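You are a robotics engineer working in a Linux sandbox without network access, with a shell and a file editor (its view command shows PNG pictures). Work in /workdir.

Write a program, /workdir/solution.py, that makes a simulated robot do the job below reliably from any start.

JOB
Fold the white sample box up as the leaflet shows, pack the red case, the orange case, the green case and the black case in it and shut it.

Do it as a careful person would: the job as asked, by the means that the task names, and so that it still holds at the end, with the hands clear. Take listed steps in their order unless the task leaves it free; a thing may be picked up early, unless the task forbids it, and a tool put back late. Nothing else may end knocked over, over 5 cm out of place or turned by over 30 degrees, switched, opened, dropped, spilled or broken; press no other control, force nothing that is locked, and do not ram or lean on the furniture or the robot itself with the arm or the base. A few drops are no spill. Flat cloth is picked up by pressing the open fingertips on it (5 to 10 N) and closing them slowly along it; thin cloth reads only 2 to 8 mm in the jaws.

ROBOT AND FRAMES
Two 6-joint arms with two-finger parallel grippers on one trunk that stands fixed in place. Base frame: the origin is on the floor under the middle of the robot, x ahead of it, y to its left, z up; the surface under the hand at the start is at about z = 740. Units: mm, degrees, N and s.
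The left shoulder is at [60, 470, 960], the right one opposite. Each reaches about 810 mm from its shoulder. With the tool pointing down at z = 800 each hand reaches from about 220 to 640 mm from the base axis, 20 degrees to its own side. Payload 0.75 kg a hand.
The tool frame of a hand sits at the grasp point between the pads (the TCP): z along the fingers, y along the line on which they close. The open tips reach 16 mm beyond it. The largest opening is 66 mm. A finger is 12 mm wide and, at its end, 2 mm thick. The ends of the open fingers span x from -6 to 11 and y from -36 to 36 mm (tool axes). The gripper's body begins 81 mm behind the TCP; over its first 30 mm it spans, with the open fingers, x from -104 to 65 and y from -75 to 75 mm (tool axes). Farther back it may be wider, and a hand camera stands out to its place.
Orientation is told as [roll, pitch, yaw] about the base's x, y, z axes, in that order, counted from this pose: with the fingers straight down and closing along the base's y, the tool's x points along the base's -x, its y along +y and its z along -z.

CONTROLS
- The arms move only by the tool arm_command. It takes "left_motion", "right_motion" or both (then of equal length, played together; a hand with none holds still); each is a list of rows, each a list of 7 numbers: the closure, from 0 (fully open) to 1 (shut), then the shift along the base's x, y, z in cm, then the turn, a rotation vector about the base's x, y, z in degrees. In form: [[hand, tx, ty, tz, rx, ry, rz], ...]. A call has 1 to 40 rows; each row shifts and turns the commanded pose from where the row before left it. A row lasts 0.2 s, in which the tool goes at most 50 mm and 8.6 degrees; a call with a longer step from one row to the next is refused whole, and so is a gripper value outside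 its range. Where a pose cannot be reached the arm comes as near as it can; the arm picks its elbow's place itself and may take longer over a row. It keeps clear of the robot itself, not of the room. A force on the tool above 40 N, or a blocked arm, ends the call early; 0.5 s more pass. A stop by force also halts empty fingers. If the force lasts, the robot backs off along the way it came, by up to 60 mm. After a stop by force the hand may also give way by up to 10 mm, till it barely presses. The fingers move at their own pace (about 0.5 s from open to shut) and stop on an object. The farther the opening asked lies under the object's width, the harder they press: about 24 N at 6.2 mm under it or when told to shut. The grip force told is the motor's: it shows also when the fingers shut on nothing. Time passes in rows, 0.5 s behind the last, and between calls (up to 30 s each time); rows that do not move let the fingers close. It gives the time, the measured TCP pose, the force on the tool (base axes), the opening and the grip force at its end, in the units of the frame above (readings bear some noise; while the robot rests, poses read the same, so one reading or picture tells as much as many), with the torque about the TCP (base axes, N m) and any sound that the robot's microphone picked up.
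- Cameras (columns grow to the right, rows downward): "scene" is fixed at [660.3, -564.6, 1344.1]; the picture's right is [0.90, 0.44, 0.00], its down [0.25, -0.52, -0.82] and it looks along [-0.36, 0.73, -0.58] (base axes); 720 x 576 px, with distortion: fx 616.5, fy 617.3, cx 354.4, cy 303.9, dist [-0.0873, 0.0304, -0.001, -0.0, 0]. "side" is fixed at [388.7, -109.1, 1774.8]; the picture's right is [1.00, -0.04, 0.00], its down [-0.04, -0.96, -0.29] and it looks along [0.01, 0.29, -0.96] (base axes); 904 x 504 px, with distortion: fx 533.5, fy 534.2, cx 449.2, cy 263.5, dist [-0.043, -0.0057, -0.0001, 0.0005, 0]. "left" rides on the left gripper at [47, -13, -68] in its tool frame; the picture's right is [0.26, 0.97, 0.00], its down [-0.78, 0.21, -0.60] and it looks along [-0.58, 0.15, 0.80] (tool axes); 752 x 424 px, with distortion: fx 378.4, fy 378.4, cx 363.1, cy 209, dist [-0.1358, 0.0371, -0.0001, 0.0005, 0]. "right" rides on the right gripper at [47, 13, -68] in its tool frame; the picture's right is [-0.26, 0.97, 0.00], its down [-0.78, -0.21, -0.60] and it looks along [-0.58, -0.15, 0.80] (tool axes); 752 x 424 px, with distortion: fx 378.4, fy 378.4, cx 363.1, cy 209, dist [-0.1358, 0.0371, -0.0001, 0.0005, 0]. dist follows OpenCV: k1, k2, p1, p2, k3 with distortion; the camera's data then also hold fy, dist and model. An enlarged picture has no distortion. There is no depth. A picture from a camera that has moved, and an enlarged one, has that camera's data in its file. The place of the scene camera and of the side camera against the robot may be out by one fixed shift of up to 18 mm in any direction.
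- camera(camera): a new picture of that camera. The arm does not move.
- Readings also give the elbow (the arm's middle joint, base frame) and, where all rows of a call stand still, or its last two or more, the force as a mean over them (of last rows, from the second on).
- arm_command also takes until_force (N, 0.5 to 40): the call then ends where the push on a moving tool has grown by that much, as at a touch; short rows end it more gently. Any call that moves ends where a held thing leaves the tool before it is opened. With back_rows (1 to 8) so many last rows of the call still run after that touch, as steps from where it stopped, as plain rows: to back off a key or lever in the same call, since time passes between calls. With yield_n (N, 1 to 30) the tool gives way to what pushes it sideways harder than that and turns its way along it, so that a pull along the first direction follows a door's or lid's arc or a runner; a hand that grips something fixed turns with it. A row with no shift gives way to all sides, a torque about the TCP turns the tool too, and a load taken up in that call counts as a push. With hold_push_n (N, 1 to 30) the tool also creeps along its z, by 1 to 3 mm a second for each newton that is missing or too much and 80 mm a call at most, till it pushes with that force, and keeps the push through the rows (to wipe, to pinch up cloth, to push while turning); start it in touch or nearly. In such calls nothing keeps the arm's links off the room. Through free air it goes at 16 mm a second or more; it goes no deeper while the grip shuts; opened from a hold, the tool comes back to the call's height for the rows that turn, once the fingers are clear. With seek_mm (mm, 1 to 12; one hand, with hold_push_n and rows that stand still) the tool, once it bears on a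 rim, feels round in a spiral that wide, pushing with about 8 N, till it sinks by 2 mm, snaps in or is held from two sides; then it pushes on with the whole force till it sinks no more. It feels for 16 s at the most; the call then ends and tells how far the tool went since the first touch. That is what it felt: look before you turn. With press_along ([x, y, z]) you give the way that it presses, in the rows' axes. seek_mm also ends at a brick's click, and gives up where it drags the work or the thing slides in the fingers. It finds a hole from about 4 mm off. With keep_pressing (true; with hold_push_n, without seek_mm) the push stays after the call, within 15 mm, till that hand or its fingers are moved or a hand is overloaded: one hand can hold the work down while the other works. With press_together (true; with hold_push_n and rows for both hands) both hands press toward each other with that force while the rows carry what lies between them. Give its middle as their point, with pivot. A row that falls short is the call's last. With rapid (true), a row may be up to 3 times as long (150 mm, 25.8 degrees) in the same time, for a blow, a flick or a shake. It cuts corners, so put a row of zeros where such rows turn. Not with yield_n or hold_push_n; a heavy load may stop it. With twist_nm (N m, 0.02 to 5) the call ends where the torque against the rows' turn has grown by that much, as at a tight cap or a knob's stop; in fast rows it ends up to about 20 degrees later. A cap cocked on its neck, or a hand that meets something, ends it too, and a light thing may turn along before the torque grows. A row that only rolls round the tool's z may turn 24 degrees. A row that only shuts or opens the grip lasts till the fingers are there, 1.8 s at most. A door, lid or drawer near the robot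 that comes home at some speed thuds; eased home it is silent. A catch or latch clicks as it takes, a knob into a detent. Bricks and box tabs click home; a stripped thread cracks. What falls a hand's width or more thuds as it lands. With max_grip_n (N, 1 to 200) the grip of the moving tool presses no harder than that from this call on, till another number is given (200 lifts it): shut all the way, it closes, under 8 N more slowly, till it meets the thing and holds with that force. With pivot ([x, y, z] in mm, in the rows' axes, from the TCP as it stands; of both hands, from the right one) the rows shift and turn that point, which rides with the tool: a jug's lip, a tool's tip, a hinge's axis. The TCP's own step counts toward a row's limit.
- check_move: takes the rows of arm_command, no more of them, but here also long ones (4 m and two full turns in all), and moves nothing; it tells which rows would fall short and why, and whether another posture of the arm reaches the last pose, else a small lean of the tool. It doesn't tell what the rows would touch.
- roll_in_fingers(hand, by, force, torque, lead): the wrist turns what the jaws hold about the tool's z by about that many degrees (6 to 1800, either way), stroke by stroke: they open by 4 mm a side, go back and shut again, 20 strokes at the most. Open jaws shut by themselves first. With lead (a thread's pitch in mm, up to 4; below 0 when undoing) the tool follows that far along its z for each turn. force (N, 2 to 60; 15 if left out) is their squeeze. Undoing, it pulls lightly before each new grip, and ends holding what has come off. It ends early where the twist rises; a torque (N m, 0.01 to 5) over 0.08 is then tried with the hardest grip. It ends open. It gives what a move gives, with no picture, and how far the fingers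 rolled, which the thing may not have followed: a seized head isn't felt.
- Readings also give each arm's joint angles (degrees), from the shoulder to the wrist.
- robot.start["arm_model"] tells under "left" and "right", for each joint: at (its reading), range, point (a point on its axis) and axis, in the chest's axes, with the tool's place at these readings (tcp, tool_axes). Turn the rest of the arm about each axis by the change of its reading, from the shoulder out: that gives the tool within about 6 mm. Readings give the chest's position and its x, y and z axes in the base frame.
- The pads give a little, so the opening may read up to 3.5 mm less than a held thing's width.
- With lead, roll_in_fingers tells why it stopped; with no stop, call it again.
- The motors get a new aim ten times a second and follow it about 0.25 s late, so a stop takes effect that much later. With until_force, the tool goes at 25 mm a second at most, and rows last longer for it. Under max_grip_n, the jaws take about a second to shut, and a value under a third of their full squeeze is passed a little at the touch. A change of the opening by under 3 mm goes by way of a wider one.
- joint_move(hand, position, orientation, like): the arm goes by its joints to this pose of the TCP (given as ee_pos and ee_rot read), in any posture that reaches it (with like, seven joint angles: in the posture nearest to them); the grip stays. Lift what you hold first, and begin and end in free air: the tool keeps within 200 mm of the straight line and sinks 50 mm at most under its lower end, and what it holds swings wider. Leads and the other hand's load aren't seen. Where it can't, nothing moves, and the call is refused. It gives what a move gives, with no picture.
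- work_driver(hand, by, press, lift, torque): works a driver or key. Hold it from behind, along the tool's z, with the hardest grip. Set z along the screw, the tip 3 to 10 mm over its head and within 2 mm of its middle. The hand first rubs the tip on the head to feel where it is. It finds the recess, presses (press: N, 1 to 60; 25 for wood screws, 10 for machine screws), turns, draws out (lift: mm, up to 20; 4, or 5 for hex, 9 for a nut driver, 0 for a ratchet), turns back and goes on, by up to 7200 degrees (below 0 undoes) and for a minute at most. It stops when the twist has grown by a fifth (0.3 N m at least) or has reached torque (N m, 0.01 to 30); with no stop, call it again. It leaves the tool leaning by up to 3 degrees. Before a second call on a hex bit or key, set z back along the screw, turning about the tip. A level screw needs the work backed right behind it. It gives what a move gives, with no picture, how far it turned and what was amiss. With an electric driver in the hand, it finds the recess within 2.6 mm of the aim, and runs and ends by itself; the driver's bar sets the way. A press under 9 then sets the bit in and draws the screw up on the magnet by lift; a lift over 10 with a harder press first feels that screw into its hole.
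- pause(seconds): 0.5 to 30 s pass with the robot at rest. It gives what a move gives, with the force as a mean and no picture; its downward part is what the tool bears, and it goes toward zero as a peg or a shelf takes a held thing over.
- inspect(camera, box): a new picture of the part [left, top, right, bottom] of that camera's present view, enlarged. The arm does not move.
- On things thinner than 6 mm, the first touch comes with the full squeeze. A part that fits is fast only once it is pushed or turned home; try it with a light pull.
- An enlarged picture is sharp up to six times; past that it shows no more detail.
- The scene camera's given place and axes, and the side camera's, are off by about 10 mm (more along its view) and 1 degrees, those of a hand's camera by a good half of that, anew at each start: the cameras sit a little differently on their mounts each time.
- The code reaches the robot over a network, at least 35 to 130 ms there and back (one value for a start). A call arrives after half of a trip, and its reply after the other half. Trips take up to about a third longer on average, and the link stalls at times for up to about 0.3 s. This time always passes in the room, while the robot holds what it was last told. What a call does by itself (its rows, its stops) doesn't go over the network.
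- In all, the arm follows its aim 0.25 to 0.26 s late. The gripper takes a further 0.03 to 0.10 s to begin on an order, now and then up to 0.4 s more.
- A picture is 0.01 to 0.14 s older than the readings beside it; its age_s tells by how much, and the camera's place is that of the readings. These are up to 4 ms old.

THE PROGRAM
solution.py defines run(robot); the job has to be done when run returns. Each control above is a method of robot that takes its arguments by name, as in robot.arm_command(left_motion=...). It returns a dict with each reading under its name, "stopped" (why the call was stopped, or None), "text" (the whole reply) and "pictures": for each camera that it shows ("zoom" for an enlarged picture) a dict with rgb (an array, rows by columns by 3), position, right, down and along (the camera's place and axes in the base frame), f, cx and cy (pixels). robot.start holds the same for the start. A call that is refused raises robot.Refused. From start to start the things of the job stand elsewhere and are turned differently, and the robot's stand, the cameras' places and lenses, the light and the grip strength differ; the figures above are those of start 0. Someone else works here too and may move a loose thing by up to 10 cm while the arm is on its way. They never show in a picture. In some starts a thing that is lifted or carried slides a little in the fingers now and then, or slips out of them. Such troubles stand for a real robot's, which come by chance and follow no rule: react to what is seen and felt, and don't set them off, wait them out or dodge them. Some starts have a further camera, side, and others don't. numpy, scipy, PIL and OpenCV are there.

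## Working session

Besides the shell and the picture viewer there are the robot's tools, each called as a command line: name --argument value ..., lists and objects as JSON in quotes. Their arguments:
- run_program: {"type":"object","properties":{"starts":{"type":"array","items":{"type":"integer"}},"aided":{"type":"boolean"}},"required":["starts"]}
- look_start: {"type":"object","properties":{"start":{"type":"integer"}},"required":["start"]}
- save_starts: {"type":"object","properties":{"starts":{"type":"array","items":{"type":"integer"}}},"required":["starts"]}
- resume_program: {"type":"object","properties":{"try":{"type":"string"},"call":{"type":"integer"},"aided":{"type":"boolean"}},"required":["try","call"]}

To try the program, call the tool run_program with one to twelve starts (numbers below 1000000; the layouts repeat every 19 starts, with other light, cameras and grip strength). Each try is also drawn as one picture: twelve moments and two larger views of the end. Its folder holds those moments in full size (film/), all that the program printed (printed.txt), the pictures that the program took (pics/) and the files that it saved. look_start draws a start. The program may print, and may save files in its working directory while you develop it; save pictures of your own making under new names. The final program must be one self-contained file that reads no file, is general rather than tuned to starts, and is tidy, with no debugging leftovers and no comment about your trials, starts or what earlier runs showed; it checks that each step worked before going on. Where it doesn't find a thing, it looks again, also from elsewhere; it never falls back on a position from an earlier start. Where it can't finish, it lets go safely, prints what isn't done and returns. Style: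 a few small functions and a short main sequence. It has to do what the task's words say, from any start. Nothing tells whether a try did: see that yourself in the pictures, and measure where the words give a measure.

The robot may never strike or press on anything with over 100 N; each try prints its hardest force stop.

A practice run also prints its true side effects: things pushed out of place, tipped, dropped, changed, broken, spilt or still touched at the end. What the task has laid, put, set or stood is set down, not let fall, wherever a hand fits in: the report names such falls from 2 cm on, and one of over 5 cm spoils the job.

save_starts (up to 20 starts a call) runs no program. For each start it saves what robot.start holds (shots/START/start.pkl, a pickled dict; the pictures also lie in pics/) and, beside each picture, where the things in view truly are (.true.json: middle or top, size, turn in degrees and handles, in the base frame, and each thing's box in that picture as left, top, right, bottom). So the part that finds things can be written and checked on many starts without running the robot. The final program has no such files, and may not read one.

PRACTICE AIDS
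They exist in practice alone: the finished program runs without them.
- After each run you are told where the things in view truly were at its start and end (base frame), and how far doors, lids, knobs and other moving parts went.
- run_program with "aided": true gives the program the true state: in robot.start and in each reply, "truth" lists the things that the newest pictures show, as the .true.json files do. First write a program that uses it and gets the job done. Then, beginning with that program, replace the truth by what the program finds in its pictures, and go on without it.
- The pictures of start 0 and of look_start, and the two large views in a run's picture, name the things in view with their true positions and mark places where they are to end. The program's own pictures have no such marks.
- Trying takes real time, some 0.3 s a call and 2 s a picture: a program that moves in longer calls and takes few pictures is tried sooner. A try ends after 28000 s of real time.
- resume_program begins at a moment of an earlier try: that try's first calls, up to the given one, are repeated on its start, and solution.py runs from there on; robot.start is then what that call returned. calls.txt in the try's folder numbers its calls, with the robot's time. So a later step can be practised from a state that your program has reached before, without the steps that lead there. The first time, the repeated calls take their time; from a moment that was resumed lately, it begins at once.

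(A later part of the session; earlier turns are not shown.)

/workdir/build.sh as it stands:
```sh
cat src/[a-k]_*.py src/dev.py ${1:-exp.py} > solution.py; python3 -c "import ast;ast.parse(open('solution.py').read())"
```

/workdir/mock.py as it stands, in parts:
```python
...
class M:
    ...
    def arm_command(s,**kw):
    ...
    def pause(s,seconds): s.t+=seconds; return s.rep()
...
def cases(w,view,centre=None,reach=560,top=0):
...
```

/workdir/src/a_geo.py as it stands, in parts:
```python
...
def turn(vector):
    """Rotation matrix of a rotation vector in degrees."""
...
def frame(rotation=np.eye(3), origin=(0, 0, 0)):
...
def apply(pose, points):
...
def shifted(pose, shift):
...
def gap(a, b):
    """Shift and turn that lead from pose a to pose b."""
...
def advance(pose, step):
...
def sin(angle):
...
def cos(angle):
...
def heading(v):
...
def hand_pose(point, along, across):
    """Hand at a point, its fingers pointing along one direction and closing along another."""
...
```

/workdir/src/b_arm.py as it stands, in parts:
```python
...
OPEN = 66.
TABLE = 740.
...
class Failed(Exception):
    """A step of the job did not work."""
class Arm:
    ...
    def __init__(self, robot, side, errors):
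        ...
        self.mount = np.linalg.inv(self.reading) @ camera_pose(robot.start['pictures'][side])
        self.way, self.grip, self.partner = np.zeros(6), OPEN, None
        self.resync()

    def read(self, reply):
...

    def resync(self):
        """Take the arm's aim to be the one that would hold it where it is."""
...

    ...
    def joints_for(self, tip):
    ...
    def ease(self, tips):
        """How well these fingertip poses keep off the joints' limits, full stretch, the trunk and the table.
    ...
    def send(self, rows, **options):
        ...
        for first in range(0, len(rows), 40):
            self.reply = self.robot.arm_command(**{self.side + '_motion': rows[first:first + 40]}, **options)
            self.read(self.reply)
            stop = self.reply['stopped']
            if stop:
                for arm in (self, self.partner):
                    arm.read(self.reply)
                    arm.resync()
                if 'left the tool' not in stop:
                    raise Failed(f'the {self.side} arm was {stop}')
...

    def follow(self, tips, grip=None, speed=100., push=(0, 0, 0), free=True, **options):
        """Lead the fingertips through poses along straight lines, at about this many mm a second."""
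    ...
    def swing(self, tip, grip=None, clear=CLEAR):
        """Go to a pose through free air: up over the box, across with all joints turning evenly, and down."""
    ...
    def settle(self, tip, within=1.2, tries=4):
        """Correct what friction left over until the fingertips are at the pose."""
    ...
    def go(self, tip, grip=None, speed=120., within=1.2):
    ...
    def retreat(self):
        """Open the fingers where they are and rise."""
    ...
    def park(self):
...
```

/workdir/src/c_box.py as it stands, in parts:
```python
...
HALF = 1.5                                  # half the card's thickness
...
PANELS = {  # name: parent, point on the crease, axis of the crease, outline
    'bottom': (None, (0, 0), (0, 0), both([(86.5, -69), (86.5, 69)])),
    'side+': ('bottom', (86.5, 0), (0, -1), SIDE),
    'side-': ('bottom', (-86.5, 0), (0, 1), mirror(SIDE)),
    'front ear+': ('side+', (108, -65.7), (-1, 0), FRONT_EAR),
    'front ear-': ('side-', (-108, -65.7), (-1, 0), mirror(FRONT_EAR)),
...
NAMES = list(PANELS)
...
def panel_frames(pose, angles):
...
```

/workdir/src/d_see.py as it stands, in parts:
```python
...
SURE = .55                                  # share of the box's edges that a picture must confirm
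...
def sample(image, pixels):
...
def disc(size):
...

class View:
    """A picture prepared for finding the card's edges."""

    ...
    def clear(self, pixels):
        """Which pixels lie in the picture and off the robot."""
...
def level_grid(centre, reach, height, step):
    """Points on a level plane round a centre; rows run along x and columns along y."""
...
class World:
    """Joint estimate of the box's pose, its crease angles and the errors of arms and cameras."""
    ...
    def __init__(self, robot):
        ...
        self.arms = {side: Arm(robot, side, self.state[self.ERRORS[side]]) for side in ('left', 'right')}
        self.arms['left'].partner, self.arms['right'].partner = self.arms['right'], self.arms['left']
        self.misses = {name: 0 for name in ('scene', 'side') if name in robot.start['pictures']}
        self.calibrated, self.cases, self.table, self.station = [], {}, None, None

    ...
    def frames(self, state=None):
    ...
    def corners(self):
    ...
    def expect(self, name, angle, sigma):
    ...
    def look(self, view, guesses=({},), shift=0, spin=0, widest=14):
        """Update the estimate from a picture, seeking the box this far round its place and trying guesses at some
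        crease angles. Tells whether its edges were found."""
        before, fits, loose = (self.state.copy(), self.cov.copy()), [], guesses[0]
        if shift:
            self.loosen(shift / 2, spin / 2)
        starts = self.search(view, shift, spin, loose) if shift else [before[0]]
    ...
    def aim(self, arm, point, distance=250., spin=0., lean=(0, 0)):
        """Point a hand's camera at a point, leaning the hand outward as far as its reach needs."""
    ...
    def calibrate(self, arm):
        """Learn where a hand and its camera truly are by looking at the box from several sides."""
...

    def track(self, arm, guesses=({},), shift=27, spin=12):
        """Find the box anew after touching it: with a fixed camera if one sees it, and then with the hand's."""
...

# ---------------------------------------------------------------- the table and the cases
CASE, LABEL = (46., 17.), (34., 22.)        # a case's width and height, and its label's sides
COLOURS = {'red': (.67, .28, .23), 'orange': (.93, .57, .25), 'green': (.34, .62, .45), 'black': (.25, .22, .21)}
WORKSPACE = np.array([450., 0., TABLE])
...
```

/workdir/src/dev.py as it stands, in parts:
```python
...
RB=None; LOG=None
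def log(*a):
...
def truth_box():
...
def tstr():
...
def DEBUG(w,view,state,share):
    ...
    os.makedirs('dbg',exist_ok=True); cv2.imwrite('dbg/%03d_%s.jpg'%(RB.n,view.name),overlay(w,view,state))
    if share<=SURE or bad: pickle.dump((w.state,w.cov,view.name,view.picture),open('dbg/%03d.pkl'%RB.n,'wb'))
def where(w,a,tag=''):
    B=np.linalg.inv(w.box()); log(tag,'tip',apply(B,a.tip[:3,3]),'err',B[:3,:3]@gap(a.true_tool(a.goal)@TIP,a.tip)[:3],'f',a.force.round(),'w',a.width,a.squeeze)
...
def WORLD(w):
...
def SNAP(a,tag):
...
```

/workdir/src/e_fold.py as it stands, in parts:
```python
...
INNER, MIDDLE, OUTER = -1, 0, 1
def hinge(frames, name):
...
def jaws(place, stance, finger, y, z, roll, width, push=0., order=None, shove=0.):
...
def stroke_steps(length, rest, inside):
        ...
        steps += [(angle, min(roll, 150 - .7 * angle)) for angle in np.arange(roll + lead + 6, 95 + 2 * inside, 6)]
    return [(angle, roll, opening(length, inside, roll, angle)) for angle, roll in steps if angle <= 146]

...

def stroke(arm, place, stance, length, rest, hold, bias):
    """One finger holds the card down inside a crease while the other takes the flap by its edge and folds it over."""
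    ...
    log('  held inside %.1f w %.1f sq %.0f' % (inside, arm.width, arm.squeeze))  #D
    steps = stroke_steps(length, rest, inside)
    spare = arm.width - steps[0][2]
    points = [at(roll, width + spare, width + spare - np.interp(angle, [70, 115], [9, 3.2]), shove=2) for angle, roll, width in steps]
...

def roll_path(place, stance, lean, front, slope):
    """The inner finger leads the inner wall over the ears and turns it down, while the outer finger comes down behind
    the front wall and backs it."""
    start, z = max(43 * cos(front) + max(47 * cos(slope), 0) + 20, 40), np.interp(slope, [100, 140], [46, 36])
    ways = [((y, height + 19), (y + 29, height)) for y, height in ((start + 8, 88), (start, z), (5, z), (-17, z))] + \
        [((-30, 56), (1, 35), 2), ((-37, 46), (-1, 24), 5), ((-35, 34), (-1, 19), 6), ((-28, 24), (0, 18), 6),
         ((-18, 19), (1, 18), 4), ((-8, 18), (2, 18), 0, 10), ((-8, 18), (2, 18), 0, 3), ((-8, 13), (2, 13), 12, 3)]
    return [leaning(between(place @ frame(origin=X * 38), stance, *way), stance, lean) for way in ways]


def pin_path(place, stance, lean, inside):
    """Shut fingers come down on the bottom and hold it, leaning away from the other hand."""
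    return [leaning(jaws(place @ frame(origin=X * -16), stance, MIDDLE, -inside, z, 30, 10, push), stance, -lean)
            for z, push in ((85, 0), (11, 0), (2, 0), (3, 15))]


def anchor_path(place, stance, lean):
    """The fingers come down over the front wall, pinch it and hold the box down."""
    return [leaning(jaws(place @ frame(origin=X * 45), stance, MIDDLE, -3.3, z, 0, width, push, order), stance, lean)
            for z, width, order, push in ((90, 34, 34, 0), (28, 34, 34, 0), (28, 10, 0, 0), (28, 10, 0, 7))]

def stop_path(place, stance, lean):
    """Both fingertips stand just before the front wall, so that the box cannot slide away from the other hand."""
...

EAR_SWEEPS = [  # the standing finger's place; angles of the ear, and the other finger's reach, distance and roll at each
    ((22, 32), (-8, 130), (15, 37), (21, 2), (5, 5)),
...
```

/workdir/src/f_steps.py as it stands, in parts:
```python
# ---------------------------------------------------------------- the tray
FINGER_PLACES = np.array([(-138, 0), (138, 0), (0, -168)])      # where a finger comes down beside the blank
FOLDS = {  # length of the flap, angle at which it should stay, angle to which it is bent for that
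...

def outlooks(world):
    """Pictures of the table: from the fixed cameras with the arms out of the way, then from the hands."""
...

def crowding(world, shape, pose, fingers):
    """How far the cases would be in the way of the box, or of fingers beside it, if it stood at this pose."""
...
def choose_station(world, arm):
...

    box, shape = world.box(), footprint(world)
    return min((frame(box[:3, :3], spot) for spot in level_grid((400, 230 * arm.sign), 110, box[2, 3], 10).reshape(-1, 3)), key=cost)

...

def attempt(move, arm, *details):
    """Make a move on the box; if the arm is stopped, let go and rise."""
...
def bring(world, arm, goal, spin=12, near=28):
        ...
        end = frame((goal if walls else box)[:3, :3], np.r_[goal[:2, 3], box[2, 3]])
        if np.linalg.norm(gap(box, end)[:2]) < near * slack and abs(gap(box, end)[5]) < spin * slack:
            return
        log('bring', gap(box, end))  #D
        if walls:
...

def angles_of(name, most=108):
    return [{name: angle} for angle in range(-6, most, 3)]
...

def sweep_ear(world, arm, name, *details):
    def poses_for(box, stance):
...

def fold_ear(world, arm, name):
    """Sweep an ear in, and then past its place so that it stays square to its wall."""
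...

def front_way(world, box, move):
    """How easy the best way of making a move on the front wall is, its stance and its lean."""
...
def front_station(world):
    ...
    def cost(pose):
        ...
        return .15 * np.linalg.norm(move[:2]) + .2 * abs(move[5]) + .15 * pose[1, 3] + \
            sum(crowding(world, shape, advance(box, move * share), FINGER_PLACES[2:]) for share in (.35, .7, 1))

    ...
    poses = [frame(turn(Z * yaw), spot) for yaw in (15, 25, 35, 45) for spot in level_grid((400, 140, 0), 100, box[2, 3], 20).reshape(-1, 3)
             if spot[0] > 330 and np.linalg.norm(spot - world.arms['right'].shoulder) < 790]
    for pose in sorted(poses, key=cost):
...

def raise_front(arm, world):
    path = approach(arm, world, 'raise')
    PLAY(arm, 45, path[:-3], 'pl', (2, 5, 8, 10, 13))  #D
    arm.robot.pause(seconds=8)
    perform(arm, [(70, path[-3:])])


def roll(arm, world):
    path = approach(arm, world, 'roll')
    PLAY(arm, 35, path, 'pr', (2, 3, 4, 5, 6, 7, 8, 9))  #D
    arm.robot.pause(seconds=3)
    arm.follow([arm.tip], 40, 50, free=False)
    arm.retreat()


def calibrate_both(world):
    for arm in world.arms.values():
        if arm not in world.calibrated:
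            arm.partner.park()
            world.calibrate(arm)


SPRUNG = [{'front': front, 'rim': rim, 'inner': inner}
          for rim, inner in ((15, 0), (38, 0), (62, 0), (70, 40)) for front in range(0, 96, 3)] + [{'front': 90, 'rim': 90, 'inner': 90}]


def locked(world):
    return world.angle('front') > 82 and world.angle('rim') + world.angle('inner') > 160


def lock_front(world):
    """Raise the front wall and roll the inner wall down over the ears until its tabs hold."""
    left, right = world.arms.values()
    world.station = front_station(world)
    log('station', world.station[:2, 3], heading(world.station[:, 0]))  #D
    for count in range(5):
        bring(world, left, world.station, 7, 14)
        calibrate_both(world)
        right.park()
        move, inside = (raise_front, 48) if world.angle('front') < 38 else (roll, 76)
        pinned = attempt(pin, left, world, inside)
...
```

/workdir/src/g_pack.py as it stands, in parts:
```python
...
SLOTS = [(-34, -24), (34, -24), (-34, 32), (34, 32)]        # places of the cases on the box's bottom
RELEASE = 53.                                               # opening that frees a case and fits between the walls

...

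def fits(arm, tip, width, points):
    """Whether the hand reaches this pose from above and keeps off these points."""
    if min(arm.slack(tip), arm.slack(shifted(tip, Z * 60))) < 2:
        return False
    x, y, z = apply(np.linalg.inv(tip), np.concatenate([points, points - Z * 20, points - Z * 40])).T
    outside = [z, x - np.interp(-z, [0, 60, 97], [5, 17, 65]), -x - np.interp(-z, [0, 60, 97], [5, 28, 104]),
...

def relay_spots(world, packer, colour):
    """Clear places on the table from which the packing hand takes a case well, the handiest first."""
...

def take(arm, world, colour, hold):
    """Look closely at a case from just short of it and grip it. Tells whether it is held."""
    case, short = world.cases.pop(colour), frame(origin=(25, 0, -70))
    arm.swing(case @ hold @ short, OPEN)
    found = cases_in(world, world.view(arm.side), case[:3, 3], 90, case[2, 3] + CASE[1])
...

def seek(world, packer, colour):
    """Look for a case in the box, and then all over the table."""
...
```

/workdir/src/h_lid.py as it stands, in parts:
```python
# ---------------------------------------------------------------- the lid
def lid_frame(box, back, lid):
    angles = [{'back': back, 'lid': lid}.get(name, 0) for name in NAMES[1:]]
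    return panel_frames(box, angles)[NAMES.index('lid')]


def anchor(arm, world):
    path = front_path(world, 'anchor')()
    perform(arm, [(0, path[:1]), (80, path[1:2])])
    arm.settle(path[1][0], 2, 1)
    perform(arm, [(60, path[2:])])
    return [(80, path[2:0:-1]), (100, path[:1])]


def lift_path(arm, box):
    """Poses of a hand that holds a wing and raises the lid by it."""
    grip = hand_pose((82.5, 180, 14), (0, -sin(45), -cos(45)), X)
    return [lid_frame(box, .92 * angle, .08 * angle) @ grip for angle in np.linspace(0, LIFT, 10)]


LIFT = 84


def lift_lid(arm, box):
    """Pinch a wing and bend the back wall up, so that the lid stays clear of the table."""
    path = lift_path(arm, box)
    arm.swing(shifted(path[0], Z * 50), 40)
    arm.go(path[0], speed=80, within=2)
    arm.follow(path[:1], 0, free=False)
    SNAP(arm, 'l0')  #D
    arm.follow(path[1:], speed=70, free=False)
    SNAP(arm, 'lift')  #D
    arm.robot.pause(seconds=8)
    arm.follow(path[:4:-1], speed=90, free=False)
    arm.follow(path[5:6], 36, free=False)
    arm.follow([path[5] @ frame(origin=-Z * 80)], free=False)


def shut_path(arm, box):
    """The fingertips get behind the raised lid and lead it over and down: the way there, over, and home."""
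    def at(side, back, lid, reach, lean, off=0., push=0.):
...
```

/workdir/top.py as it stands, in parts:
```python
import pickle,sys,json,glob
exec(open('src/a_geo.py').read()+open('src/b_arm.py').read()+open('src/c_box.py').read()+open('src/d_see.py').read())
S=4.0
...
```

View /workdir/v/m.png

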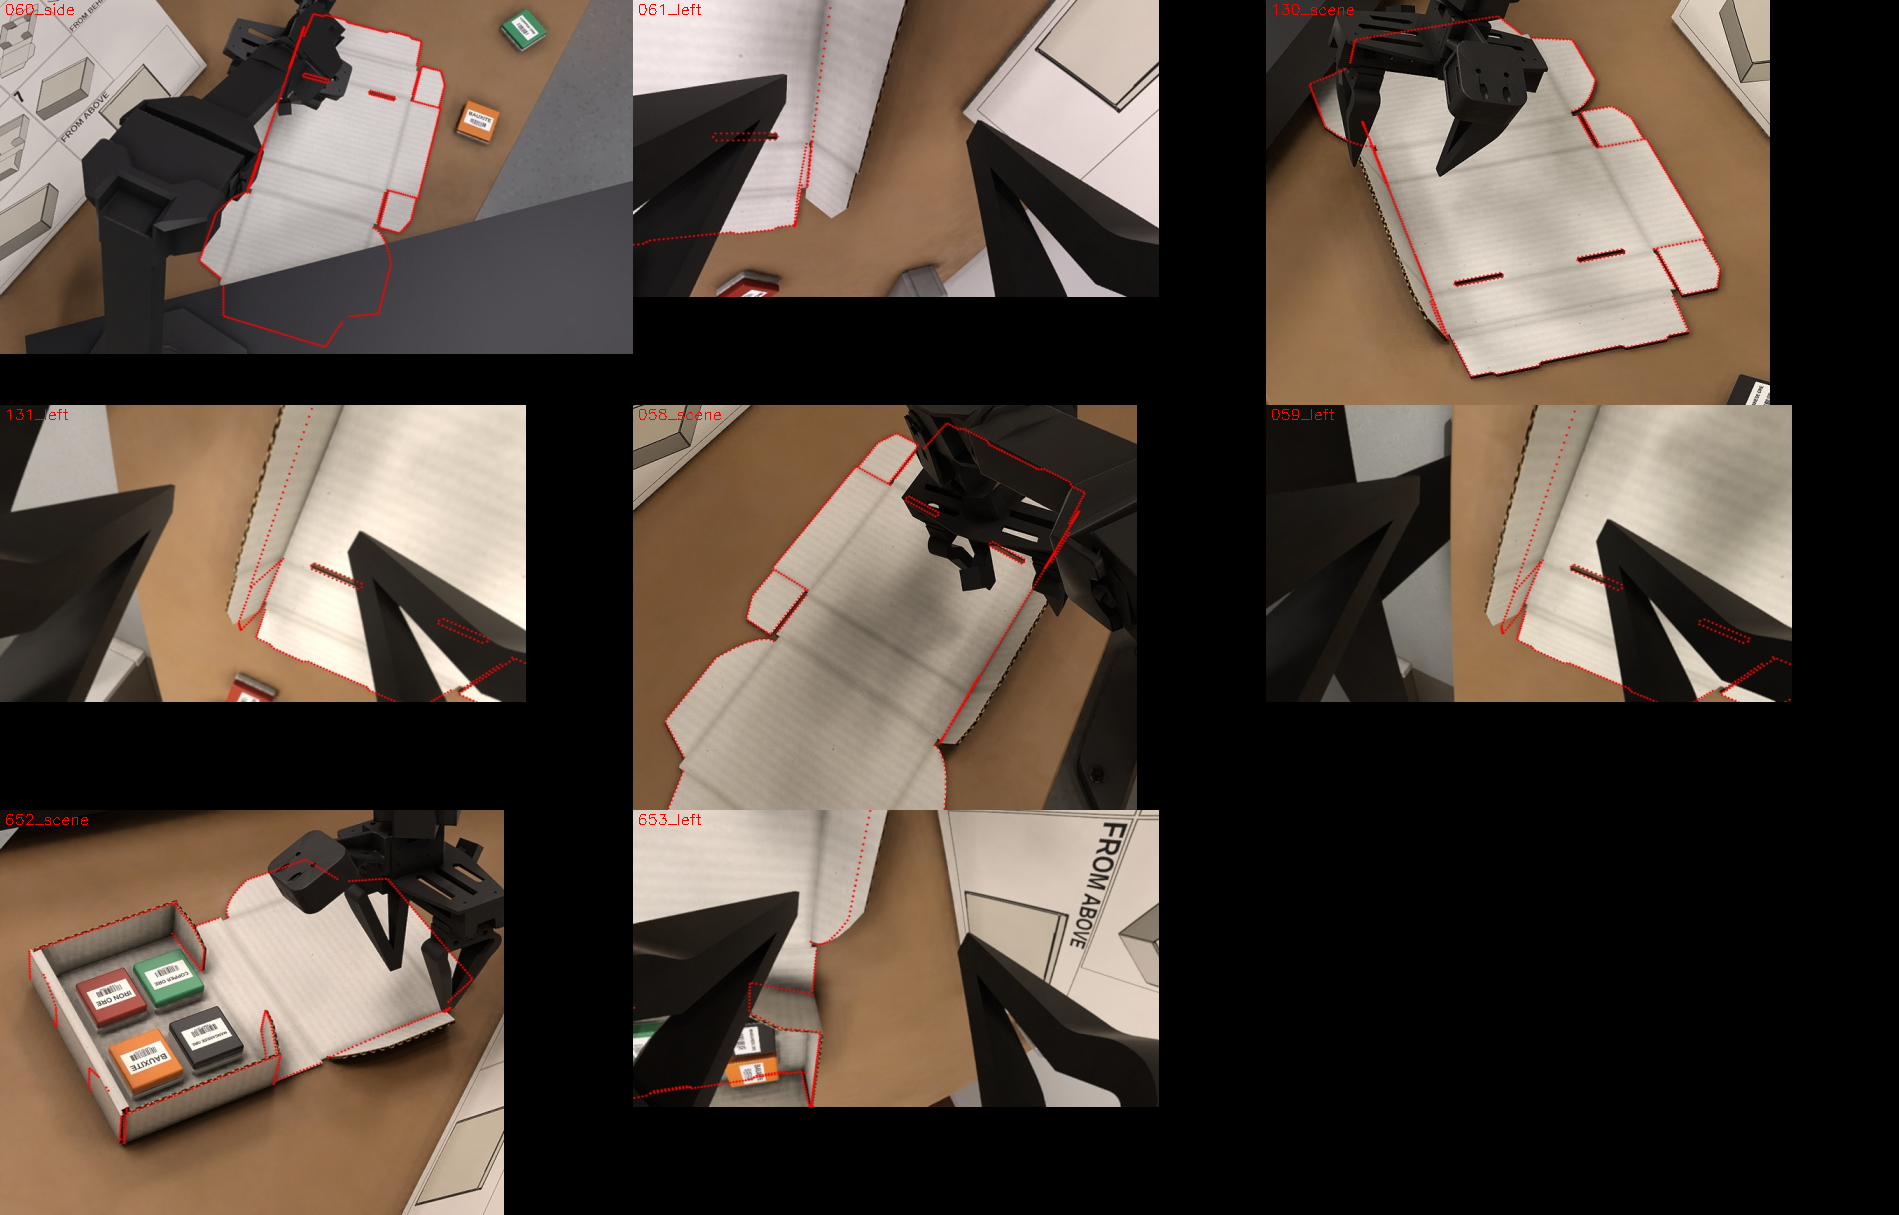

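```bash
cd /workdir && python3 - <<'E'
import re
def sub(f,a,b,n=1):
    s=open(f).read(); assert s.count(a)>=1,(f,a); assert n!=1 or s.count(a)==1,(f,a,s.count(a)); open(f,'w').write(s.replace(a,b))
def between(f,a,b,new):
    s=open(f).read(); i=s.index(a); j=s.index(b,i) if b else len(s); open(f,'w').write(s[:i]+new+s[j:])
# ---- arm
f='src/b_arm.py'
sub(f,"self.way, self.grip, self.partner = np.zeros(6), OPEN, None","self.way, self.grip, self.partner, self.clicks = np.zeros(6), OPEN, None, 0")
sub(f,"""            self.reply = self.robot.arm_command(**{self.side + '_motion': rows[first:first + 40]}, **options)
            self.read(self.reply)
            stop = self.reply['stopped']
            if stop:
                for arm in (self, self.partner):
                    arm.read(self.reply)
""","""            reply = self.robot.arm_command(**{self.side + '_motion': rows[first:first + 40]}, **options)
            self.read(reply)
            self.listen(reply)
            stop = reply['stopped']
            if stop:
                for arm in (self, self.partner):
                    arm.read(reply)
""")
sub(f,"""    def resync(self):""","""    def listen(self, reply):
        self.clicks += len(re.findall('heard:.*click', reply['text']))

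    def wait(self, seconds):
        self.listen(self.robot.pause(seconds=seconds))

    def resync(self):""")
for f in ('src/e_fold.py','src/f_steps.py','src/h_lid.py'):
    s=open(f).read(); s=re.sub(r'arm\.robot\.pause\(seconds=(\w+)\)',r'arm.wait(\1)',s); open(f,'w').write(s)
# ---- seeing
f='src/d_see.py'
between(f,"    def track(self","\n\n# ---------------------------------------------------------------- the table and the cases",'''    def glance(self, patience, guesses, shift, spin):
        """Seek the box with the fixed cameras, leaving out those that have lately missed it this often."""
        for name in sorted(self.misses, key=self.misses.get):
            if self.misses[name] < patience:
                if self.look(self.view(name, self.corners(), shift), guesses, shift, spin):
                    self.misses[name] = 0
                    return True
                self.misses[name] += 1
        return False

    def track(self, arm, guesses=({},), shift=27, spin=12):
        """Find the box anew after touching it: with a fixed camera if one sees it, and then with the hand's."""
        middle = np.r_[np.mean([PANELS[name][1] for name in guesses[0]] or [(0, 0)], 0) * .8, 15]
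        for patience, turned in ((2, 0), (9, 40), (9, -40)):
            found = self.glance(patience, guesses, shift, spin)
            if found:
                close = self.view(arm.side)
                if self.look(close, widest=20) or guesses[0] and self.look(close, guesses, widest=20):
                    return
            self.aim(arm, apply(self.box(), middle), 225 + shift, turned)
            if self.look(self.view(arm.side), guesses, 0 if found else shift, spin, 20) or found:
                return
            shift, spin = 130, 45
        raise Failed('the box was lost from sight')

    def card_at(self, arm, points, distance, lean=0.):
        """At what share of these points of the box's frame a hand's camera sees card rather than table."""
        points = apply(self.box(), points)
        self.aim(arm, points.mean(0), distance, lean=(lean, 0))
        view = self.view(arm.side)
        pixels = self.pixels(view, points)
        hues = hue(sample(cv2.blur(view.picture['rgb'], (3, 3)), pixels[None]))[0][view.clear(pixels)]
        STRIP(view, pixels, hues)  #D
        return np.mean(warmth(hues) < .6 * warmth(self.table_hue)) if len(hues) else 1.
''')
sub(f,"self.calibrated, self.cases, self.table, self.station = [], {}, None, None","self.calibrated, self.cases, self.station, self.room, self.table_hue = [], {}, None, None, None")
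sub(f,'''class View:''','''def hue(rgb):
    return rgb / (rgb.sum(-1, keepdims=True) + 1.)


def warmth(hues):
    return hues[..., 0] - hues[..., 2]


class View:''')
sub(f,"        before, fits, loose = (self.state.copy(), self.cov.copy()), [], guesses[0]\n","        before, fits, loose = (self.state.copy(), self.cov.copy()), [], guesses[0]\n        RECORD(self, view, guesses, shift, spin, widest)  #D\n")
# ---- paths
f='src/e_fold.py'
sub(f,"def stroke(arm, place, stance, length, rest, hold, bias):","def stroke(arm, place, stance, length, rest, peak, hold, bias):")
sub(f,"    steps = stroke_steps(length, rest, inside)\n","    steps = [step for step in stroke_steps(length, rest, inside) if step[0] <= peak]\n")
sub(f,"for angle, roll in steps if angle <= 146]","for angle, roll in steps]")
between(f,"def roll_path(","def pin_path(",'''def roll_path(place, stance, lean, front, slope):
    """The inner finger leads the inner wall over the ears and turns it down, while the outer finger comes down behind
    the front wall and backs it. The last four points slip up the doubled wall and draw its tabs down."""
    start = max(43 * cos(front) + max(47 * cos(slope), 0) + 20, 40)
    high, low, behind = (np.interp(slope, [100, 130], ends) for ends in ((65, 55), (46, 27), (29, 42)))
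    ways = [((y, high + up), (y + behind, low + up)) for y, up in ((start + 8, 50), (start, 0), (5, 0), (-17, 0))] + \\
        [((-30, 56), (1, min(35, low + 3)), 2), ((-37, 46), (-1, 24), 5), ((-35, 33), (-1, 18), 6),
         ((-30, 20), (0, 13), 6), ((-21, 9), (1, 9), 6), ((-8, 7), (2, 7), 4, 10),
         ((-9, 9), (3, 9)), ((-9, 24), (3, 24)), ((-8, 24), (2, 24), 0, 3.5), ((-8, 14), (2, 14), 14, 3.5)]
    return [leaning(between(place @ frame(origin=X * 38), stance, *way), stance, lean) for way in ways]


def press_path(place, stance, lean):
    """Both fingertips press on the inner edge of the wall's top, above the tabs."""
    return [(place @ hand_pose((0, -5, z), (0, sin(lean), -cos(lean)), X * stance), OPEN, -push * Z)
            for z, push in ((100, 0), (56, 0), (44, 0), (42, 16))]


''')
between(f,"def stop_path(","EAR_SWEEPS",'''def tuck_path(place, stance, lean):
    """Shut fingers stand before the front wall as a stop, rise over the lid's flap, push it in and lead it down."""
    return [jaws(place, stance, MIDDLE, y, z, -lean, 0) for y, z in
            ((45, 90), (20, 22), (4.5, 22), (36, 45), (36, 95), (11, 92), (-3, 80), (-12, 73), (-17.5, 70),
             (-16.5, 60), (-15.5, 51), (20, 88), (60, 120))]


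''')
# ---- steps
f='src/f_steps.py'
between(f,"FINGER_PLACES =","def outlooks",'''FINGER_PLACES = {'side+': (138, 0), 'side-': (-138, 0), 'front': (0, -168)}     # where fingers get at flat walls
FOLDS = {  # length of the flap, angle at which it should stay, angle to which it is bent for that
    'side': (42.8, 78, 146), 'rim': (47.1, 12, 146), 'wing': (34.6, 85, 160), 'flap': (35.5, 47, 112)}
BIASES = (0, -1, .7, 0, -1.5, 1.3)          # rolls of the hand tried in turn for getting at a flat flap's edge


''')
between(f,"def crowding(","def attempt(",'''def crowding_of(world):
    """A measure of how far things at some points would be in the way of the box, or of fingers beside it, at a pose."""
    shape = outline(apply(np.linalg.inv(world.box()), world.corners()))
    fingers = np.array([place for name, place in FINGER_PLACES.items() if world.angle(name) < 60] + [(0, 0)])

    def crowding(pose, points):
        return sum(max(depth_in(shape, point) + 42, 65 - np.linalg.norm(point[:2] - fingers, axis=1).min(), 0)
                   for point in apply(np.linalg.inv(pose), np.reshape(points, (-1, 3))))

    return crowding


def case_places(world):
    return [case[:3, 3] for case in world.cases.values()]


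def choose_station(world, arm):
    """A pose for folding, near the blank's own: well within the arm's reach, off the robot and clear of the cases."""
    def cost(pose):
        across, along, _ = apply(np.linalg.inv(box), pose[:3, 3])
        return max(across * np.sign(box[0, 0]), .3 * abs(across)) + .2 * abs(along) + 3 * max(380 - pose[0, 3], 0) + \\
            .5 * crowding(pose, case_places(world)) + 1.5 * max(np.linalg.norm((pose[:3, 3] - arm.shoulder)[:2]) - 415, 0)

    box, crowding = world.box(), crowding_of(world)
    return min((frame(box[:3, :3], spot) for spot in level_grid((400, 230 * arm.sign), 110, box[2, 3], 10).reshape(-1, 3)), key=cost)


def map_table(world, views):
    """Note the table's hue, taken from round the blank, and the spots where there is room for a case."""
    grid = level_grid(WORKSPACE, 300, TABLE, 5.)
    bare = np.zeros(grid.shape[:2], 'u1')
    cv2.fillConvexPoly(bare, ((outline(world.corners())[:, 0] - grid[0, 0, :2]) / 5)[:, ::-1].round().astype('i4'), 1)
    rim = cv2.dilate(bare, disc(13)) > bare
    hues = np.array([np.where(view.clear(pixels)[..., None], hue(sample(cv2.blur(view.picture['rgb'], (3, 3)), pixels)), 9)
                     for view in views for pixels in [world.pixels(view, grid)]])
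    world.table_hue = np.median(hues[:, rim][hues[:, rim, 0] < 9], 0)
    bare |= (np.linalg.norm(hues - world.table_hue, axis=-1) < .06).any(0)
    bare |= np.any([np.linalg.norm(grid - place, axis=-1) < 45 for place in case_places(world) + [Z]], 0)
    bare = cv2.erode(cv2.morphologyEx(bare, cv2.MORPH_CLOSE, disc(9)), disc(15))
    world.room = grid[::4, ::4][bare[::4, ::4] > 0]


def survey(world):
    """Find the box, the cases and the free table, and choose a place for folding."""
    find_blank(world)
    world.left.partner.park()
    world.calibrate(world.left)
    world.left.park()
    views = list(map(world.view, world.misses))
    for view in views:
        world.look(view, shift=27, spin=6)
        note_cases(world, view)
    map_table(world, views)
    world.station = choose_station(world, world.left)
    log('station', world.station[:2, 3], {c: p[:2, 3] for c, p in world.cases.items()}, world.table_hue * 100, len(world.room))  #D


''')
sub(f,"""        if np.linalg.norm(gap(box, end)[:2]) < near * slack and abs(gap(box, end)[5]) < spin * slack:
            return
""","""        there = np.linalg.norm(gap(box, end)[:2]) < near * slack and abs(gap(box, end)[5]) < spin * slack
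        make_room(world, box if there else end)
        if there:
            return
""")
between(f,"def angles_of(","def sweep_ear(",'''def angles_of(name):
    """Guesses at where a flap stays after it was worked on. A side wall's last stroke may bend its ears out."""
    ears = [child for child in NAMES if PANELS[child][0] == name and 'ear' in child]
    return [{name: angle, **dict.fromkeys(ears, out)} for out in ((0, -14, -28) if ears else (0,))
            for angle in range(72 if out else -36 if 'ear' in name else -6, 108, 3)]


def fold(world, name):
    """Work a flap over, stroke by stroke, until it stays up."""
    arm, (length, wanted, peak) = world.left, FOLDS[name.strip('+-')]
    for count in range(18):
        rest = world.angle(name) + .86 * world.angle('inner') * (name == 'rim')
        if rest > wanted * (1 - .03 * max(count - 5, 0)):
            return
        stance = bring_for(world, arm, functools.partial(rolling, name))
        place = hinge(world.frames(), name)
        log('fold', name, '%.0f' % rest, stance)  #D
        if rest > 58 and peak > 146:
            attempt(sweep, arm, place, stance, length, rest, peak, 10)
        else:
            hold = 10 if 'side' in name and rest > 20 else .5
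            attempt(stroke, arm, place, stance, length, rest, min(peak, 146), hold, BIASES[count % len(BIASES)])
        world.track(arm, angles_of(name))
    raise Failed(f'the {name} fold does not stay up')


''')
between(f,"def fold_ear(","def front_way(",'''def fold_ear(world, name):
    """Sweep an ear in, and then past its place so that it stays square to its wall."""
    far = False
    for count in range(7):
        if far and world.angle(name) > 77 - 2 * count:
            return
        far = world.angle(name) > 48
        start, goal = (55, 155 if 'back' in name else 149) if far else (world.angle(name) - 3, 126)
        sweep_ear(world, world.left, name, EAR_SWEEPS[int(far)], start, goal)
    raise Failed(f'the {name} does not stay in')


def square_side(world, name):
    """Hold a side wall upright for a while, since folding its ears has leaned it out."""
    attempt(slide, world.left, world.box(), world.box(), [name], 10)
    world.expect(name, 84, 4)
    world.track(world.left)


FRONT_MOVES = {  # path, hand, leans of the hand with the best first, and usual details of the path
    'pin': (pin_path, 'left', (15, 5), (76,)), 'raise': (raise_path, 'right', (30, 35, 40), (0, 15)),
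    'roll': (roll_path, 'right', (30, 35, 40), (55, 85)), 'press': (press_path, 'left', (8, 14), ()),
    'anchor': (anchor_path, 'right', (25, 35, 45), ()), 'tuck': (tuck_path, 'right', (45, 50, 55), ())}


''')
sub(f,"sum(crowding(world, shape, advance(box, move * share), FINGER_PLACES[2:]) for share in (.35, .7, 1))",".2 * sum(crowding(advance(box, move * share), case_places(world)) for share in (.35, .7, 1))")
sub(f,"    box, shape = world.box(), footprint(world)\n    poses","    box, crowding = world.box(), crowding_of(world)\n    poses")
between(f,"def raise_front(","",'''def raise_front(arm, world):
    path = approach(arm, world, 'raise')
    perform(arm, [(45, path[:-3])])
    arm.wait(8)
    perform(arm, [(70, path[-3:])])


def roll(arm, world):
    *path, loosen, rise, pinch, draw = approach(arm, world, 'roll')
    perform(arm, [(35, path)])
    SNAP(arm, 'pr')  #D
    for _ in range(3):
        if arm.clicks or arm.width > 13:
            break
        perform(arm, [(60, [loosen, rise]), (40, [pinch]), (30, [draw])])
        SNAP(arm, 'ps')  #D
    arm.wait(3)
    arm.follow([arm.tip], 40, 50, free=False)
    arm.retreat()


def press_home(arm, world):
    path = front_path(world, 'press')()
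    perform(arm, [(0, path[:1]), (100, path[1:2])])
    arm.settle(path[1][0], 1.5, 2)
    perform(arm, [(30, path[2:])])
    SNAP(arm, 'pp')  #D
    perform(arm, [(60, path[2::-1])])


def calibrate_both(world):
    for arm in world.arms.values():
        if arm not in world.calibrated:
            arm.partner.park()
            world.calibrate(arm)


LOCKED = {'front': 89.4, 'rim': 80, 'inner': 99}
SPRUNG = [{'front': front, 'rim': rim, 'inner': inner}
          for rim, inner in ((15, 0), (38, 0), (62, 0), (56, 36), (55, 62)) for front in range(0, 72, 3)]
BEFORE_WALL = [(x, -80, 44) for x in range(-60, 61, 5)]


def latched(world):
    return any(arm.clicks for arm in world.arms.values())


def check_front(world):
    """Tells whether the front wall stands; if it has sprung back, notes how far."""
    for name in NAMES[1:5]:
        world.expect(name, 86, 5)
    if not latched(world):
        world.track(world.left, SPRUNG + [LOCKED] * 3)
        if world.card_at(world.left, BEFORE_WALL, 240) > .5:
            if world.angle('front') > 72:
                world.track(world.left, SPRUNG)
            return False
    for name, angle in (LOCKED | dict.fromkeys(NAMES[1:5], 89)).items():
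        world.expect(name, angle, 1.5)
    world.track(world.left)
    return True


def lock_front(world):
    """Raise the front wall and roll the inner wall down over the ears until its tabs click home."""
    left, right = world.arms.values()
    world.station = front_station(world)
    log('station', world.station[:2, 3], heading(world.station[:, 0]))  #D
    presses, standing = 0, world.angle('front') > 80
    for _ in range(8):
        if latched(world) or presses > 2 and standing:
            log('LOCKED', presses, latched(world))  #D
            return
        bring(world, left, world.station, 7, 14)
        calibrate_both(world)
        right.park()
        if standing:
            attempt(press_home, left, world)
            presses += 1
        else:
            move, inside = (raise_front, 48) if world.angle('front') < 38 else (roll, 76)
            pinned = attempt(pin, left, world, inside)
            if pinned:
                attempt(move, right, world)
                attempt(perform, left, [(50, pinned[2:3]), (100, pinned[1::-1])])
            right.park()
        standing = check_front(world)
        SNAP(left, 'pz')  #D
    raise Failed('the front wall does not lock')
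''')
sub('src/d_see.py',"""        self.arms['left'].partner, self.arms['right'].partner = self.arms['right'], self.arms['left']
""","""        self.left, self.right = self.arms.values()
        self.left.partner, self.right.partner = self.right, self.left
""")
sub(f,"world.left.partner.park()","world.right.park()")
sub(f,"    left, right = world.arms.values()\n","    left, right = world.left, world.right\n")
sub(f,"world.arms['right'].shoulder","world.right.shoulder")
# ---- packing
f='src/g_pack.py'
sub(f,"RELEASE = 53.  ","SHORT_OF = frame(origin=(25, 0, -70))                       # from a hold to the pose for a close look\nRELEASE = 53.  ")
between(f,"def fits(","    x, y, z =",'''def fits(arm, tip, width, points):
    """Whether the hand reaches this pose from above and keeps off these points."""
    if min(map(arm.slack, (tip, shifted(tip, Z * 70), shifted(tip @ SHORT_OF, Z * 22) if width == OPEN else tip))) < 1:
        return False
''')
between(f,"def relay_spots(","def take(",'''def spots_for(world, colour, suits):
    """Poses on the free table that suit a case, those first that both the carrying hand and the left one reach well."""
    box, case = outline(world.corners()), world.cases[colour][:3, 3]
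    others = [pose[:3, 3] for name, pose in world.cases.items() if name != colour]
    spots = [spot for spot in world.room if spot[0] > 320 and depth_in(box, spot) < -45
             and all(np.linalg.norm(spot - other) > 85 for other in others) and suits(spot)]
    carrier = min(world.arms.values(), key=lambda arm: np.linalg.norm(case - arm.shoulder))
    spots.sort(key=lambda spot: np.linalg.norm([max(np.linalg.norm(spot - arm.shoulder) - 600, 0) for arm in (world.left, carrier)]) +
               .1 * np.linalg.norm(spot - case))
    return [frame(turn(Z * heading(spot - world.left.shoulder)), spot) for spot in spots[:40]]


def carries(world, colour, places):
    """Ways of carrying a case to these places, the best first: a hand, its hold, and the case's pose there.
    Only the left hand reaches into the box, and nearly upright."""
    case, points = world.cases[colour], obstacles(world, colour)
    arms = sorted(world.arms.values(), key=lambda arm: np.linalg.norm(case[:3, 3] - arm.shoulder))
    holds = {arm: list(itertools.islice((hold for hold in HOLDS if fits(arm, case @ hold, OPEN, points)), 14)) for arm in arms}
    for place in places:
        ways = [(world.left, hold) for hold in holds[world.left] if -hold[2, 2] > cos(27)] if in_box(world, place) else \\
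            [(arm, hold) for arm in arms for hold in holds[arm][:6]]
        for arm, hold in ways:
            targets = [place @ frame(turn(Z * yaw)) for yaw in (0, 90, 180, 270)]
            targets.sort(key=lambda target: abs(arm.joints_for(target @ hold)[5]))
            yield from itertools.islice(((arm, hold, target) for target in targets if fits(arm, target @ hold, RELEASE, points)), 1)


''')
sub(f,"""    case, short = world.cases.pop(colour), frame(origin=(25, 0, -70))
    arm.swing(case @ hold @ short, OPEN)""","""    case = world.cases.pop(colour)
    arm.swing(case @ hold @ SHORT_OF, OPEN)""")
between(f,"def seek(","",'''def seek(world, colour):
    """Look for a case in and round the box, and then all over the table."""
    world.right.park()
    world.track(world.left)
    world.aim(world.left, world.state[:3], 260)
    note_cases(world, world.view('left'), world.state[:3], 240)
    views = outlooks(world)
    while colour not in world.cases:
        view = next(views, None)
        if view is None:
            raise Failed(f'the {colour} case was not found')
        note_cases(world, view)


def move_case(world, colour, placed, places):
    """Carry a case until it is seen to be placed. After a miss, another way of carrying it is tried."""
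    misses = 0
    for _ in range(9):
        if colour not in world.cases:
            seek(world, colour)
        if placed(world.cases[colour]):
            return
        ways = list(itertools.islice(carries(world, colour, places()), max(2 * misses - 1, 1)))
        if not ways:
            raise Failed(f'no hand can take the {colour} case')
        arm, hold, target = ways[-1]
        log('carry', colour, arm.side, world.cases[colour][:2, 3], 'tilt %.0f' % np.degrees(np.arccos(-hold[2, 2])), target[:2, 3])  #D
        arm.partner.park()
        if arm not in world.calibrated:
            world.calibrate(arm)
        if not (attempt(take, arm, world, colour, hold) and attempt(put, arm, target @ hold)):
            arm.retreat()
            misses += 1
        elif not placed(target):
            world.cases[colour] = target
    raise Failed(f'the {colour} case could not be carried')


def make_room(world, goal):
    """Set aside the cases that lie in the box's way to a pose."""
    def jam(point):
        return max(crowding(advance(box, gap(box, goal) * share), point) for share in (.25, .5, .75, 1))

    box, crowding = world.box(), crowding_of(world)
    for colour in [colour for colour, case in world.cases.items() if jam(case[:3, 3]) > 10]:
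        move_case(world, colour, lambda case: jam(case[:3, 3]) <= 10, lambda: spots_for(
            world, colour, lambda spot: not jam(spot) and np.linalg.norm(spot - goal[:3, 3]) > 230))


def pack_case(world, colour):
    """Set a case on the freest place in the box, by way of the table if the left hand does not reach it."""
    def places():
        slots = [world.box() @ frame(origin=(*slot, HALF)) for slot in SLOTS]
        slot = max(slots, key=lambda slot: min(50, *np.linalg.norm(case_places(world) - slot[:3, 3], axis=1)))
        far = np.linalg.norm(world.cases[colour][:3, 3] - world.left.shoulder)
        return [slot] + spots_for(world, colour, lambda spot: np.linalg.norm(spot - world.left.shoulder) < far - 25)

    move_case(world, colour, functools.partial(in_box, world), places)


''')
open('src/h_lid.py','w').write('''# ---------------------------------------------------------------- the lid
LID_STATION = frame(turn(Z * 5), (440, 70, TABLE + HALF))       # both hands reach the box well here
LID_WAY = [  # angles of the back wall and of the lid, the fingertip's place along the lid, the hand's lean, its opening
    (22, 0, 215, 52, 6), (10, 0, 170, 52, 6), (12, 0, 140, 52, 6), (14, 0, 112, 52, 6), (40, 0, 105, 50, 6),
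    (58, 8, 90, 48, 6), (72, 16, 65, 45, 10), (84, 24, 55, 42, 40), (90, 35, 55, 38, 66), (90, 52, 54, 35, 66),
    (90, 68, 53, 32, 60), (90, 73, 53, 30, 60), (90, 78, 53, 28, 60), (90, 90, 53, 23, 60.5)]
RAISED = [{'back': back, 'lid': lid} for lid in (0, 15, 35, 52) for back in range(0, 91, 3)]
OVER_LID = [(x, -62, 62) for x in range(-70, 83, 4)] + [(83, y, 62) for y in range(-62, 101, 4)]


def lid_frame(box, back, lid):
    angles = [{'back': back, 'lid': lid}.get(name, 0) for name in NAMES[1:]]
    return panel_frames(box, angles)[NAMES.index('lid')]


def anchor(arm, world):
    """Hold the box by its front wall; gives the path for letting go."""
    path = front_path(world, 'anchor')()
    perform(arm, [(0, path[:1]), (80, path[1:2])])
    arm.settle(path[1][0], 2, 1)
    perform(arm, [(60, path[2:])])
    return [(80, path[2:0:-1]), (100, path[:1])]


def lift_path(arm, box):
    """Poses of a hand that holds a wing and raises the lid by it."""
    grips = [hand_pose((82.5, 180, 14), (0, -sin(tilt), -cos(tilt)), X * stance) for tilt in (45, 55) for stance in (1, -1)]
    paths = [[lid_frame(box, .92 * angle, .08 * angle) @ grip for angle in np.linspace(0, 84, 10)] for grip in grips]
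    return max(paths, key=lambda path: min(arm.ease(path), 4))


def lift_lid(arm, box):
    """Pinch a wing and bend the back wall up, so that the lid stays clear of the table."""
    path = lift_path(arm, box)
    arm.swing(shifted(path[0], Z * 50), 40)
    arm.go(path[0], speed=80, within=2)
    arm.follow(path[:1], 0, free=False)
    arm.follow(path[1:], speed=70, free=False)
    arm.wait(8)
    arm.follow(path[:4:-1], speed=90, free=False)
    arm.follow(path[5:6], 36, free=False)
    arm.follow([path[5] @ frame(origin=-Z * 80)], free=False)


def shut_path(arm, box):
    """One fingertip gets behind the raised lid and leads it over and down; the other ends up backing the back wall."""
    def at(stance, back, lid, reach, lean, width):
        point = ray(back, 43.1) + ray(back + lid, reach) + ray(back + lid - 90, 2)
        return jaws(flat_hinge(box, 'back'), stance, INNER, *point, -lean, width)

    return max(([at(stance, *way) for way in LID_WAY] for stance in (1, -1)), key=lambda path: arm.ease([p[0] for p in path]))


def shut(arm, world):
    """The left hand brings the lid down while the right one holds the box and then tucks the flap in."""
    helper, tuck, lid = arm.partner, front_path(world, 'tuck')(), shut_path(arm, world.box())
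    perform(helper, [(0, tuck[:1]), (80, tuck[1:3])])
    arm.swing(*lid[0][:2], TABLE + 190)
    perform(arm, [(90, lid[1:7]), (60, lid[7:11])])
    arm.settle(lid[10][0], 1.5, 2)
    SNAP(arm, 'over')  #D
    perform(helper, [(100, tuck[3:6])])
    helper.settle(tuck[5][0], 2, 2)
    SNAP(helper, 't5')  #D
    perform(helper, [(30, tuck[6:9])])
    for k in (8, 9, 10):
        perform(helper, [(30, [tuck[k]])])
        helper.settle(tuck[k][0], 2, 2)
        perform(arm, [(30, [lid[k + 2]])])
        arm.settle(lid[k + 2][0], 1.5, 1)
        SNAP(helper, 't%d' % k)  #D
    perform(helper, [(60, tuck[11:])])
    SNAP(arm, 'tucked')  #D
    home, width, _ = lid[-1]
    perform(arm, [(25, [lid[-1], (shifted(home, -Z * 2), width, -12 * Z)])])
    SNAP(arm, 'home')  #D
    arm.wait(12)
    perform(arm, [(25, [lid[-1], (shifted(home, Z * 8 + home[:3, 2] * -6), OPEN, 0 * Z)]),
                  (100, [(home @ frame(origin=-Z * 150), OPEN, 0 * Z)])])
    SNAP(arm, 'up')  #D


def close_lid(world):
    """Raise the lid and shut it, until nothing of it is seen to stand above the box."""
    left, right = world.left, world.right
    for _ in range(5):
        bring(world, left, LID_STATION, 7, 14)
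        if world.angle('back') + world.angle('lid') < 22:
            letting_go = attempt(anchor, right, world)
            if letting_go:
                attempt(lift_lid, left, world.box())
                attempt(perform, right, letting_go)
        else:
            attempt(shut, left, world)
            right.retreat()
            right.park()
            if world.card_at(left, OVER_LID, 330, .6) < .06:
                SNAP(left, 'end')  #D
                return
        right.park()
        left.park()
        world.track(left, RAISED)
    raise Failed('the lid does not stay shut')


def move_to_lid_station(world):
    world.cases, world.station = {}, LID_STATION
    world.right.park()
    bring(world, world.left, world.station)


# ---------------------------------------------------------------- the job
def sides_in_turn(world):
    """The side walls, first the one that the hand gets at with less turning of the box."""
    return sorted(('side+', 'side-'), key=lambda name: -handiest(world.left, functools.partial(rolling, name), world.station)[0])


def steps(world):
    """The job's steps in their order: what each does, its function and its details."""
    yield 'find the box and the cases', survey
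    yield from ((f'raise the wall {name}', fold, name) for name in sides_in_turn(world))
    yield from ((f'fold in the {name}', fold_ear, name) for name in ('front ear+', 'back ear+', 'back ear-', 'front ear-'))
    yield 'break the crease of the inner wall', fold, 'rim'
    yield from ((f'square the wall {name}', square_side, name) for name in ('side+', 'side-'))
    yield 'lock the front wall', lock_front
    yield from ((f'pack the {colour} case', pack_case, colour) for colour in COLOURS)
    yield 'bring the box to where the lid is shut', move_to_lid_station
    yield from ((f'raise the lid\\'s {name}', fold, name) for name in ('wing+', 'wing-', 'flap'))
    yield 'shut the lid', close_lid


def clear_hands(world):
    for arm in world.arms.values():
        with contextlib.suppress(Failed, world.robot.Refused):
            arm.retreat()
            arm.park()


def achieve(world, step, *details):
    """Do a step, beginning it anew twice if it fails. Gives what went wrong, if it never worked."""
    for count in range(3):
        try:
            if count and world.station is not None:
                world.track(world.left, shift=60, spin=25)
            return step(world, *details)
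        except (Failed, world.robot.Refused) as failure:
            log('STEP FAILED', failure)  #D
            trouble = str(failure)
            clear_hands(world)
    return trouble


def run(robot):
    world = World(robot)
    WORLD(world)  #D
    for purpose, *step in steps(world):
        trouble = achieve(world, *step)
        if trouble:
            print(f'Not done: could not {purpose} ({trouble}), so the later steps are left undone too.')
            return
    clear_hands(world)
    print('The box is folded, packed and shut.')


''')
s=open('src/dev.py').read()
s=s.replace("    if share<=SURE or bad: pickle.dump((w.state,w.cov,view.name,view.picture),open('dbg/%03d.pkl'%RB.n,'wb'))\n","""    REC[-1].update(out=state.copy(),share=share,truth=t,box=truth_box()); pickle.dump(REC[-1],open('looks.pkl','ab'))
REC=[]
def RECORD(w,view,guesses,shift,spin,widest):
    if RB is not None: REC[:]=[dict(n=view.n,state=w.state.copy(),cov=w.cov.astype('f4'),name=view.name,pic={k:v for k,v in view.picture.items() if k!='rgb'},guesses=guesses,shift=shift,spin=spin,widest=widest)]
def STRIP(view,pixels,hues):
    if RB is None: return
    log('strip',np.percentile(warmth(hues),[0,10,50,90,100])*100 if len(hues) else None,'table %.0f'%(100*warmth(W.table_hue)),len(hues),tstr())
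    im=view.picture['rgb'][...,::-1].copy()
    for u in pixels: cv2.circle(im,(int(u[0]),int(u[1])),1,(0,0,255),-1)
    os.makedirs('dbg',exist_ok=True); cv2.imwrite('dbg/%03d_strip.jpg'%RB.n,im)
_vi=View.__init__
def vi(s,*a): _vi(s,*a); s.n=RB.n if RB else 0
View.__init__=vi
""")
open('src/dev.py','w').write(s)
E
ls runs/070_start51/pics | head -8; sed -n 1,12p runs/070_start51/calls.txt | cut -c1-150; grep -n "look" runs/070_start51/log.txt | head -4 | cut -c1-100; sh build.sh
```

```text
000_left.json
000_left.png
000_right.json
000_right.png
000_scene.json
000_scene.png
000_side.json
000_side.png
1 6.0 s arm_command
2 6.8 s joint_move
3 8.9 s arm_command
4 9.8 s joint_move
5 9.9 s camera
6 12.8 s arm_command
7 12.9 s camera
8 17.2 s arm_command
9 17.3 s camera
10 20.2 s arm_command
11 20.4 s camera
12 24.3 s arm_command
1:[0 0s] look scene 0.93 E(433 57 y-3)  | T(433 68 741 y-3 t0) 
2:[5 10s] look left 0.92 E(437 60 y-3)  | T(433 68 741 y-3 t0) 
3:[7 13s] look left 0.88 E(436 60 y-4)  | T(433 68 741 y-3 t0) 
4:[9 17s] look left 0.92 E(435 61 y-4)  | T(433 68 741 y-3 t0) 
```

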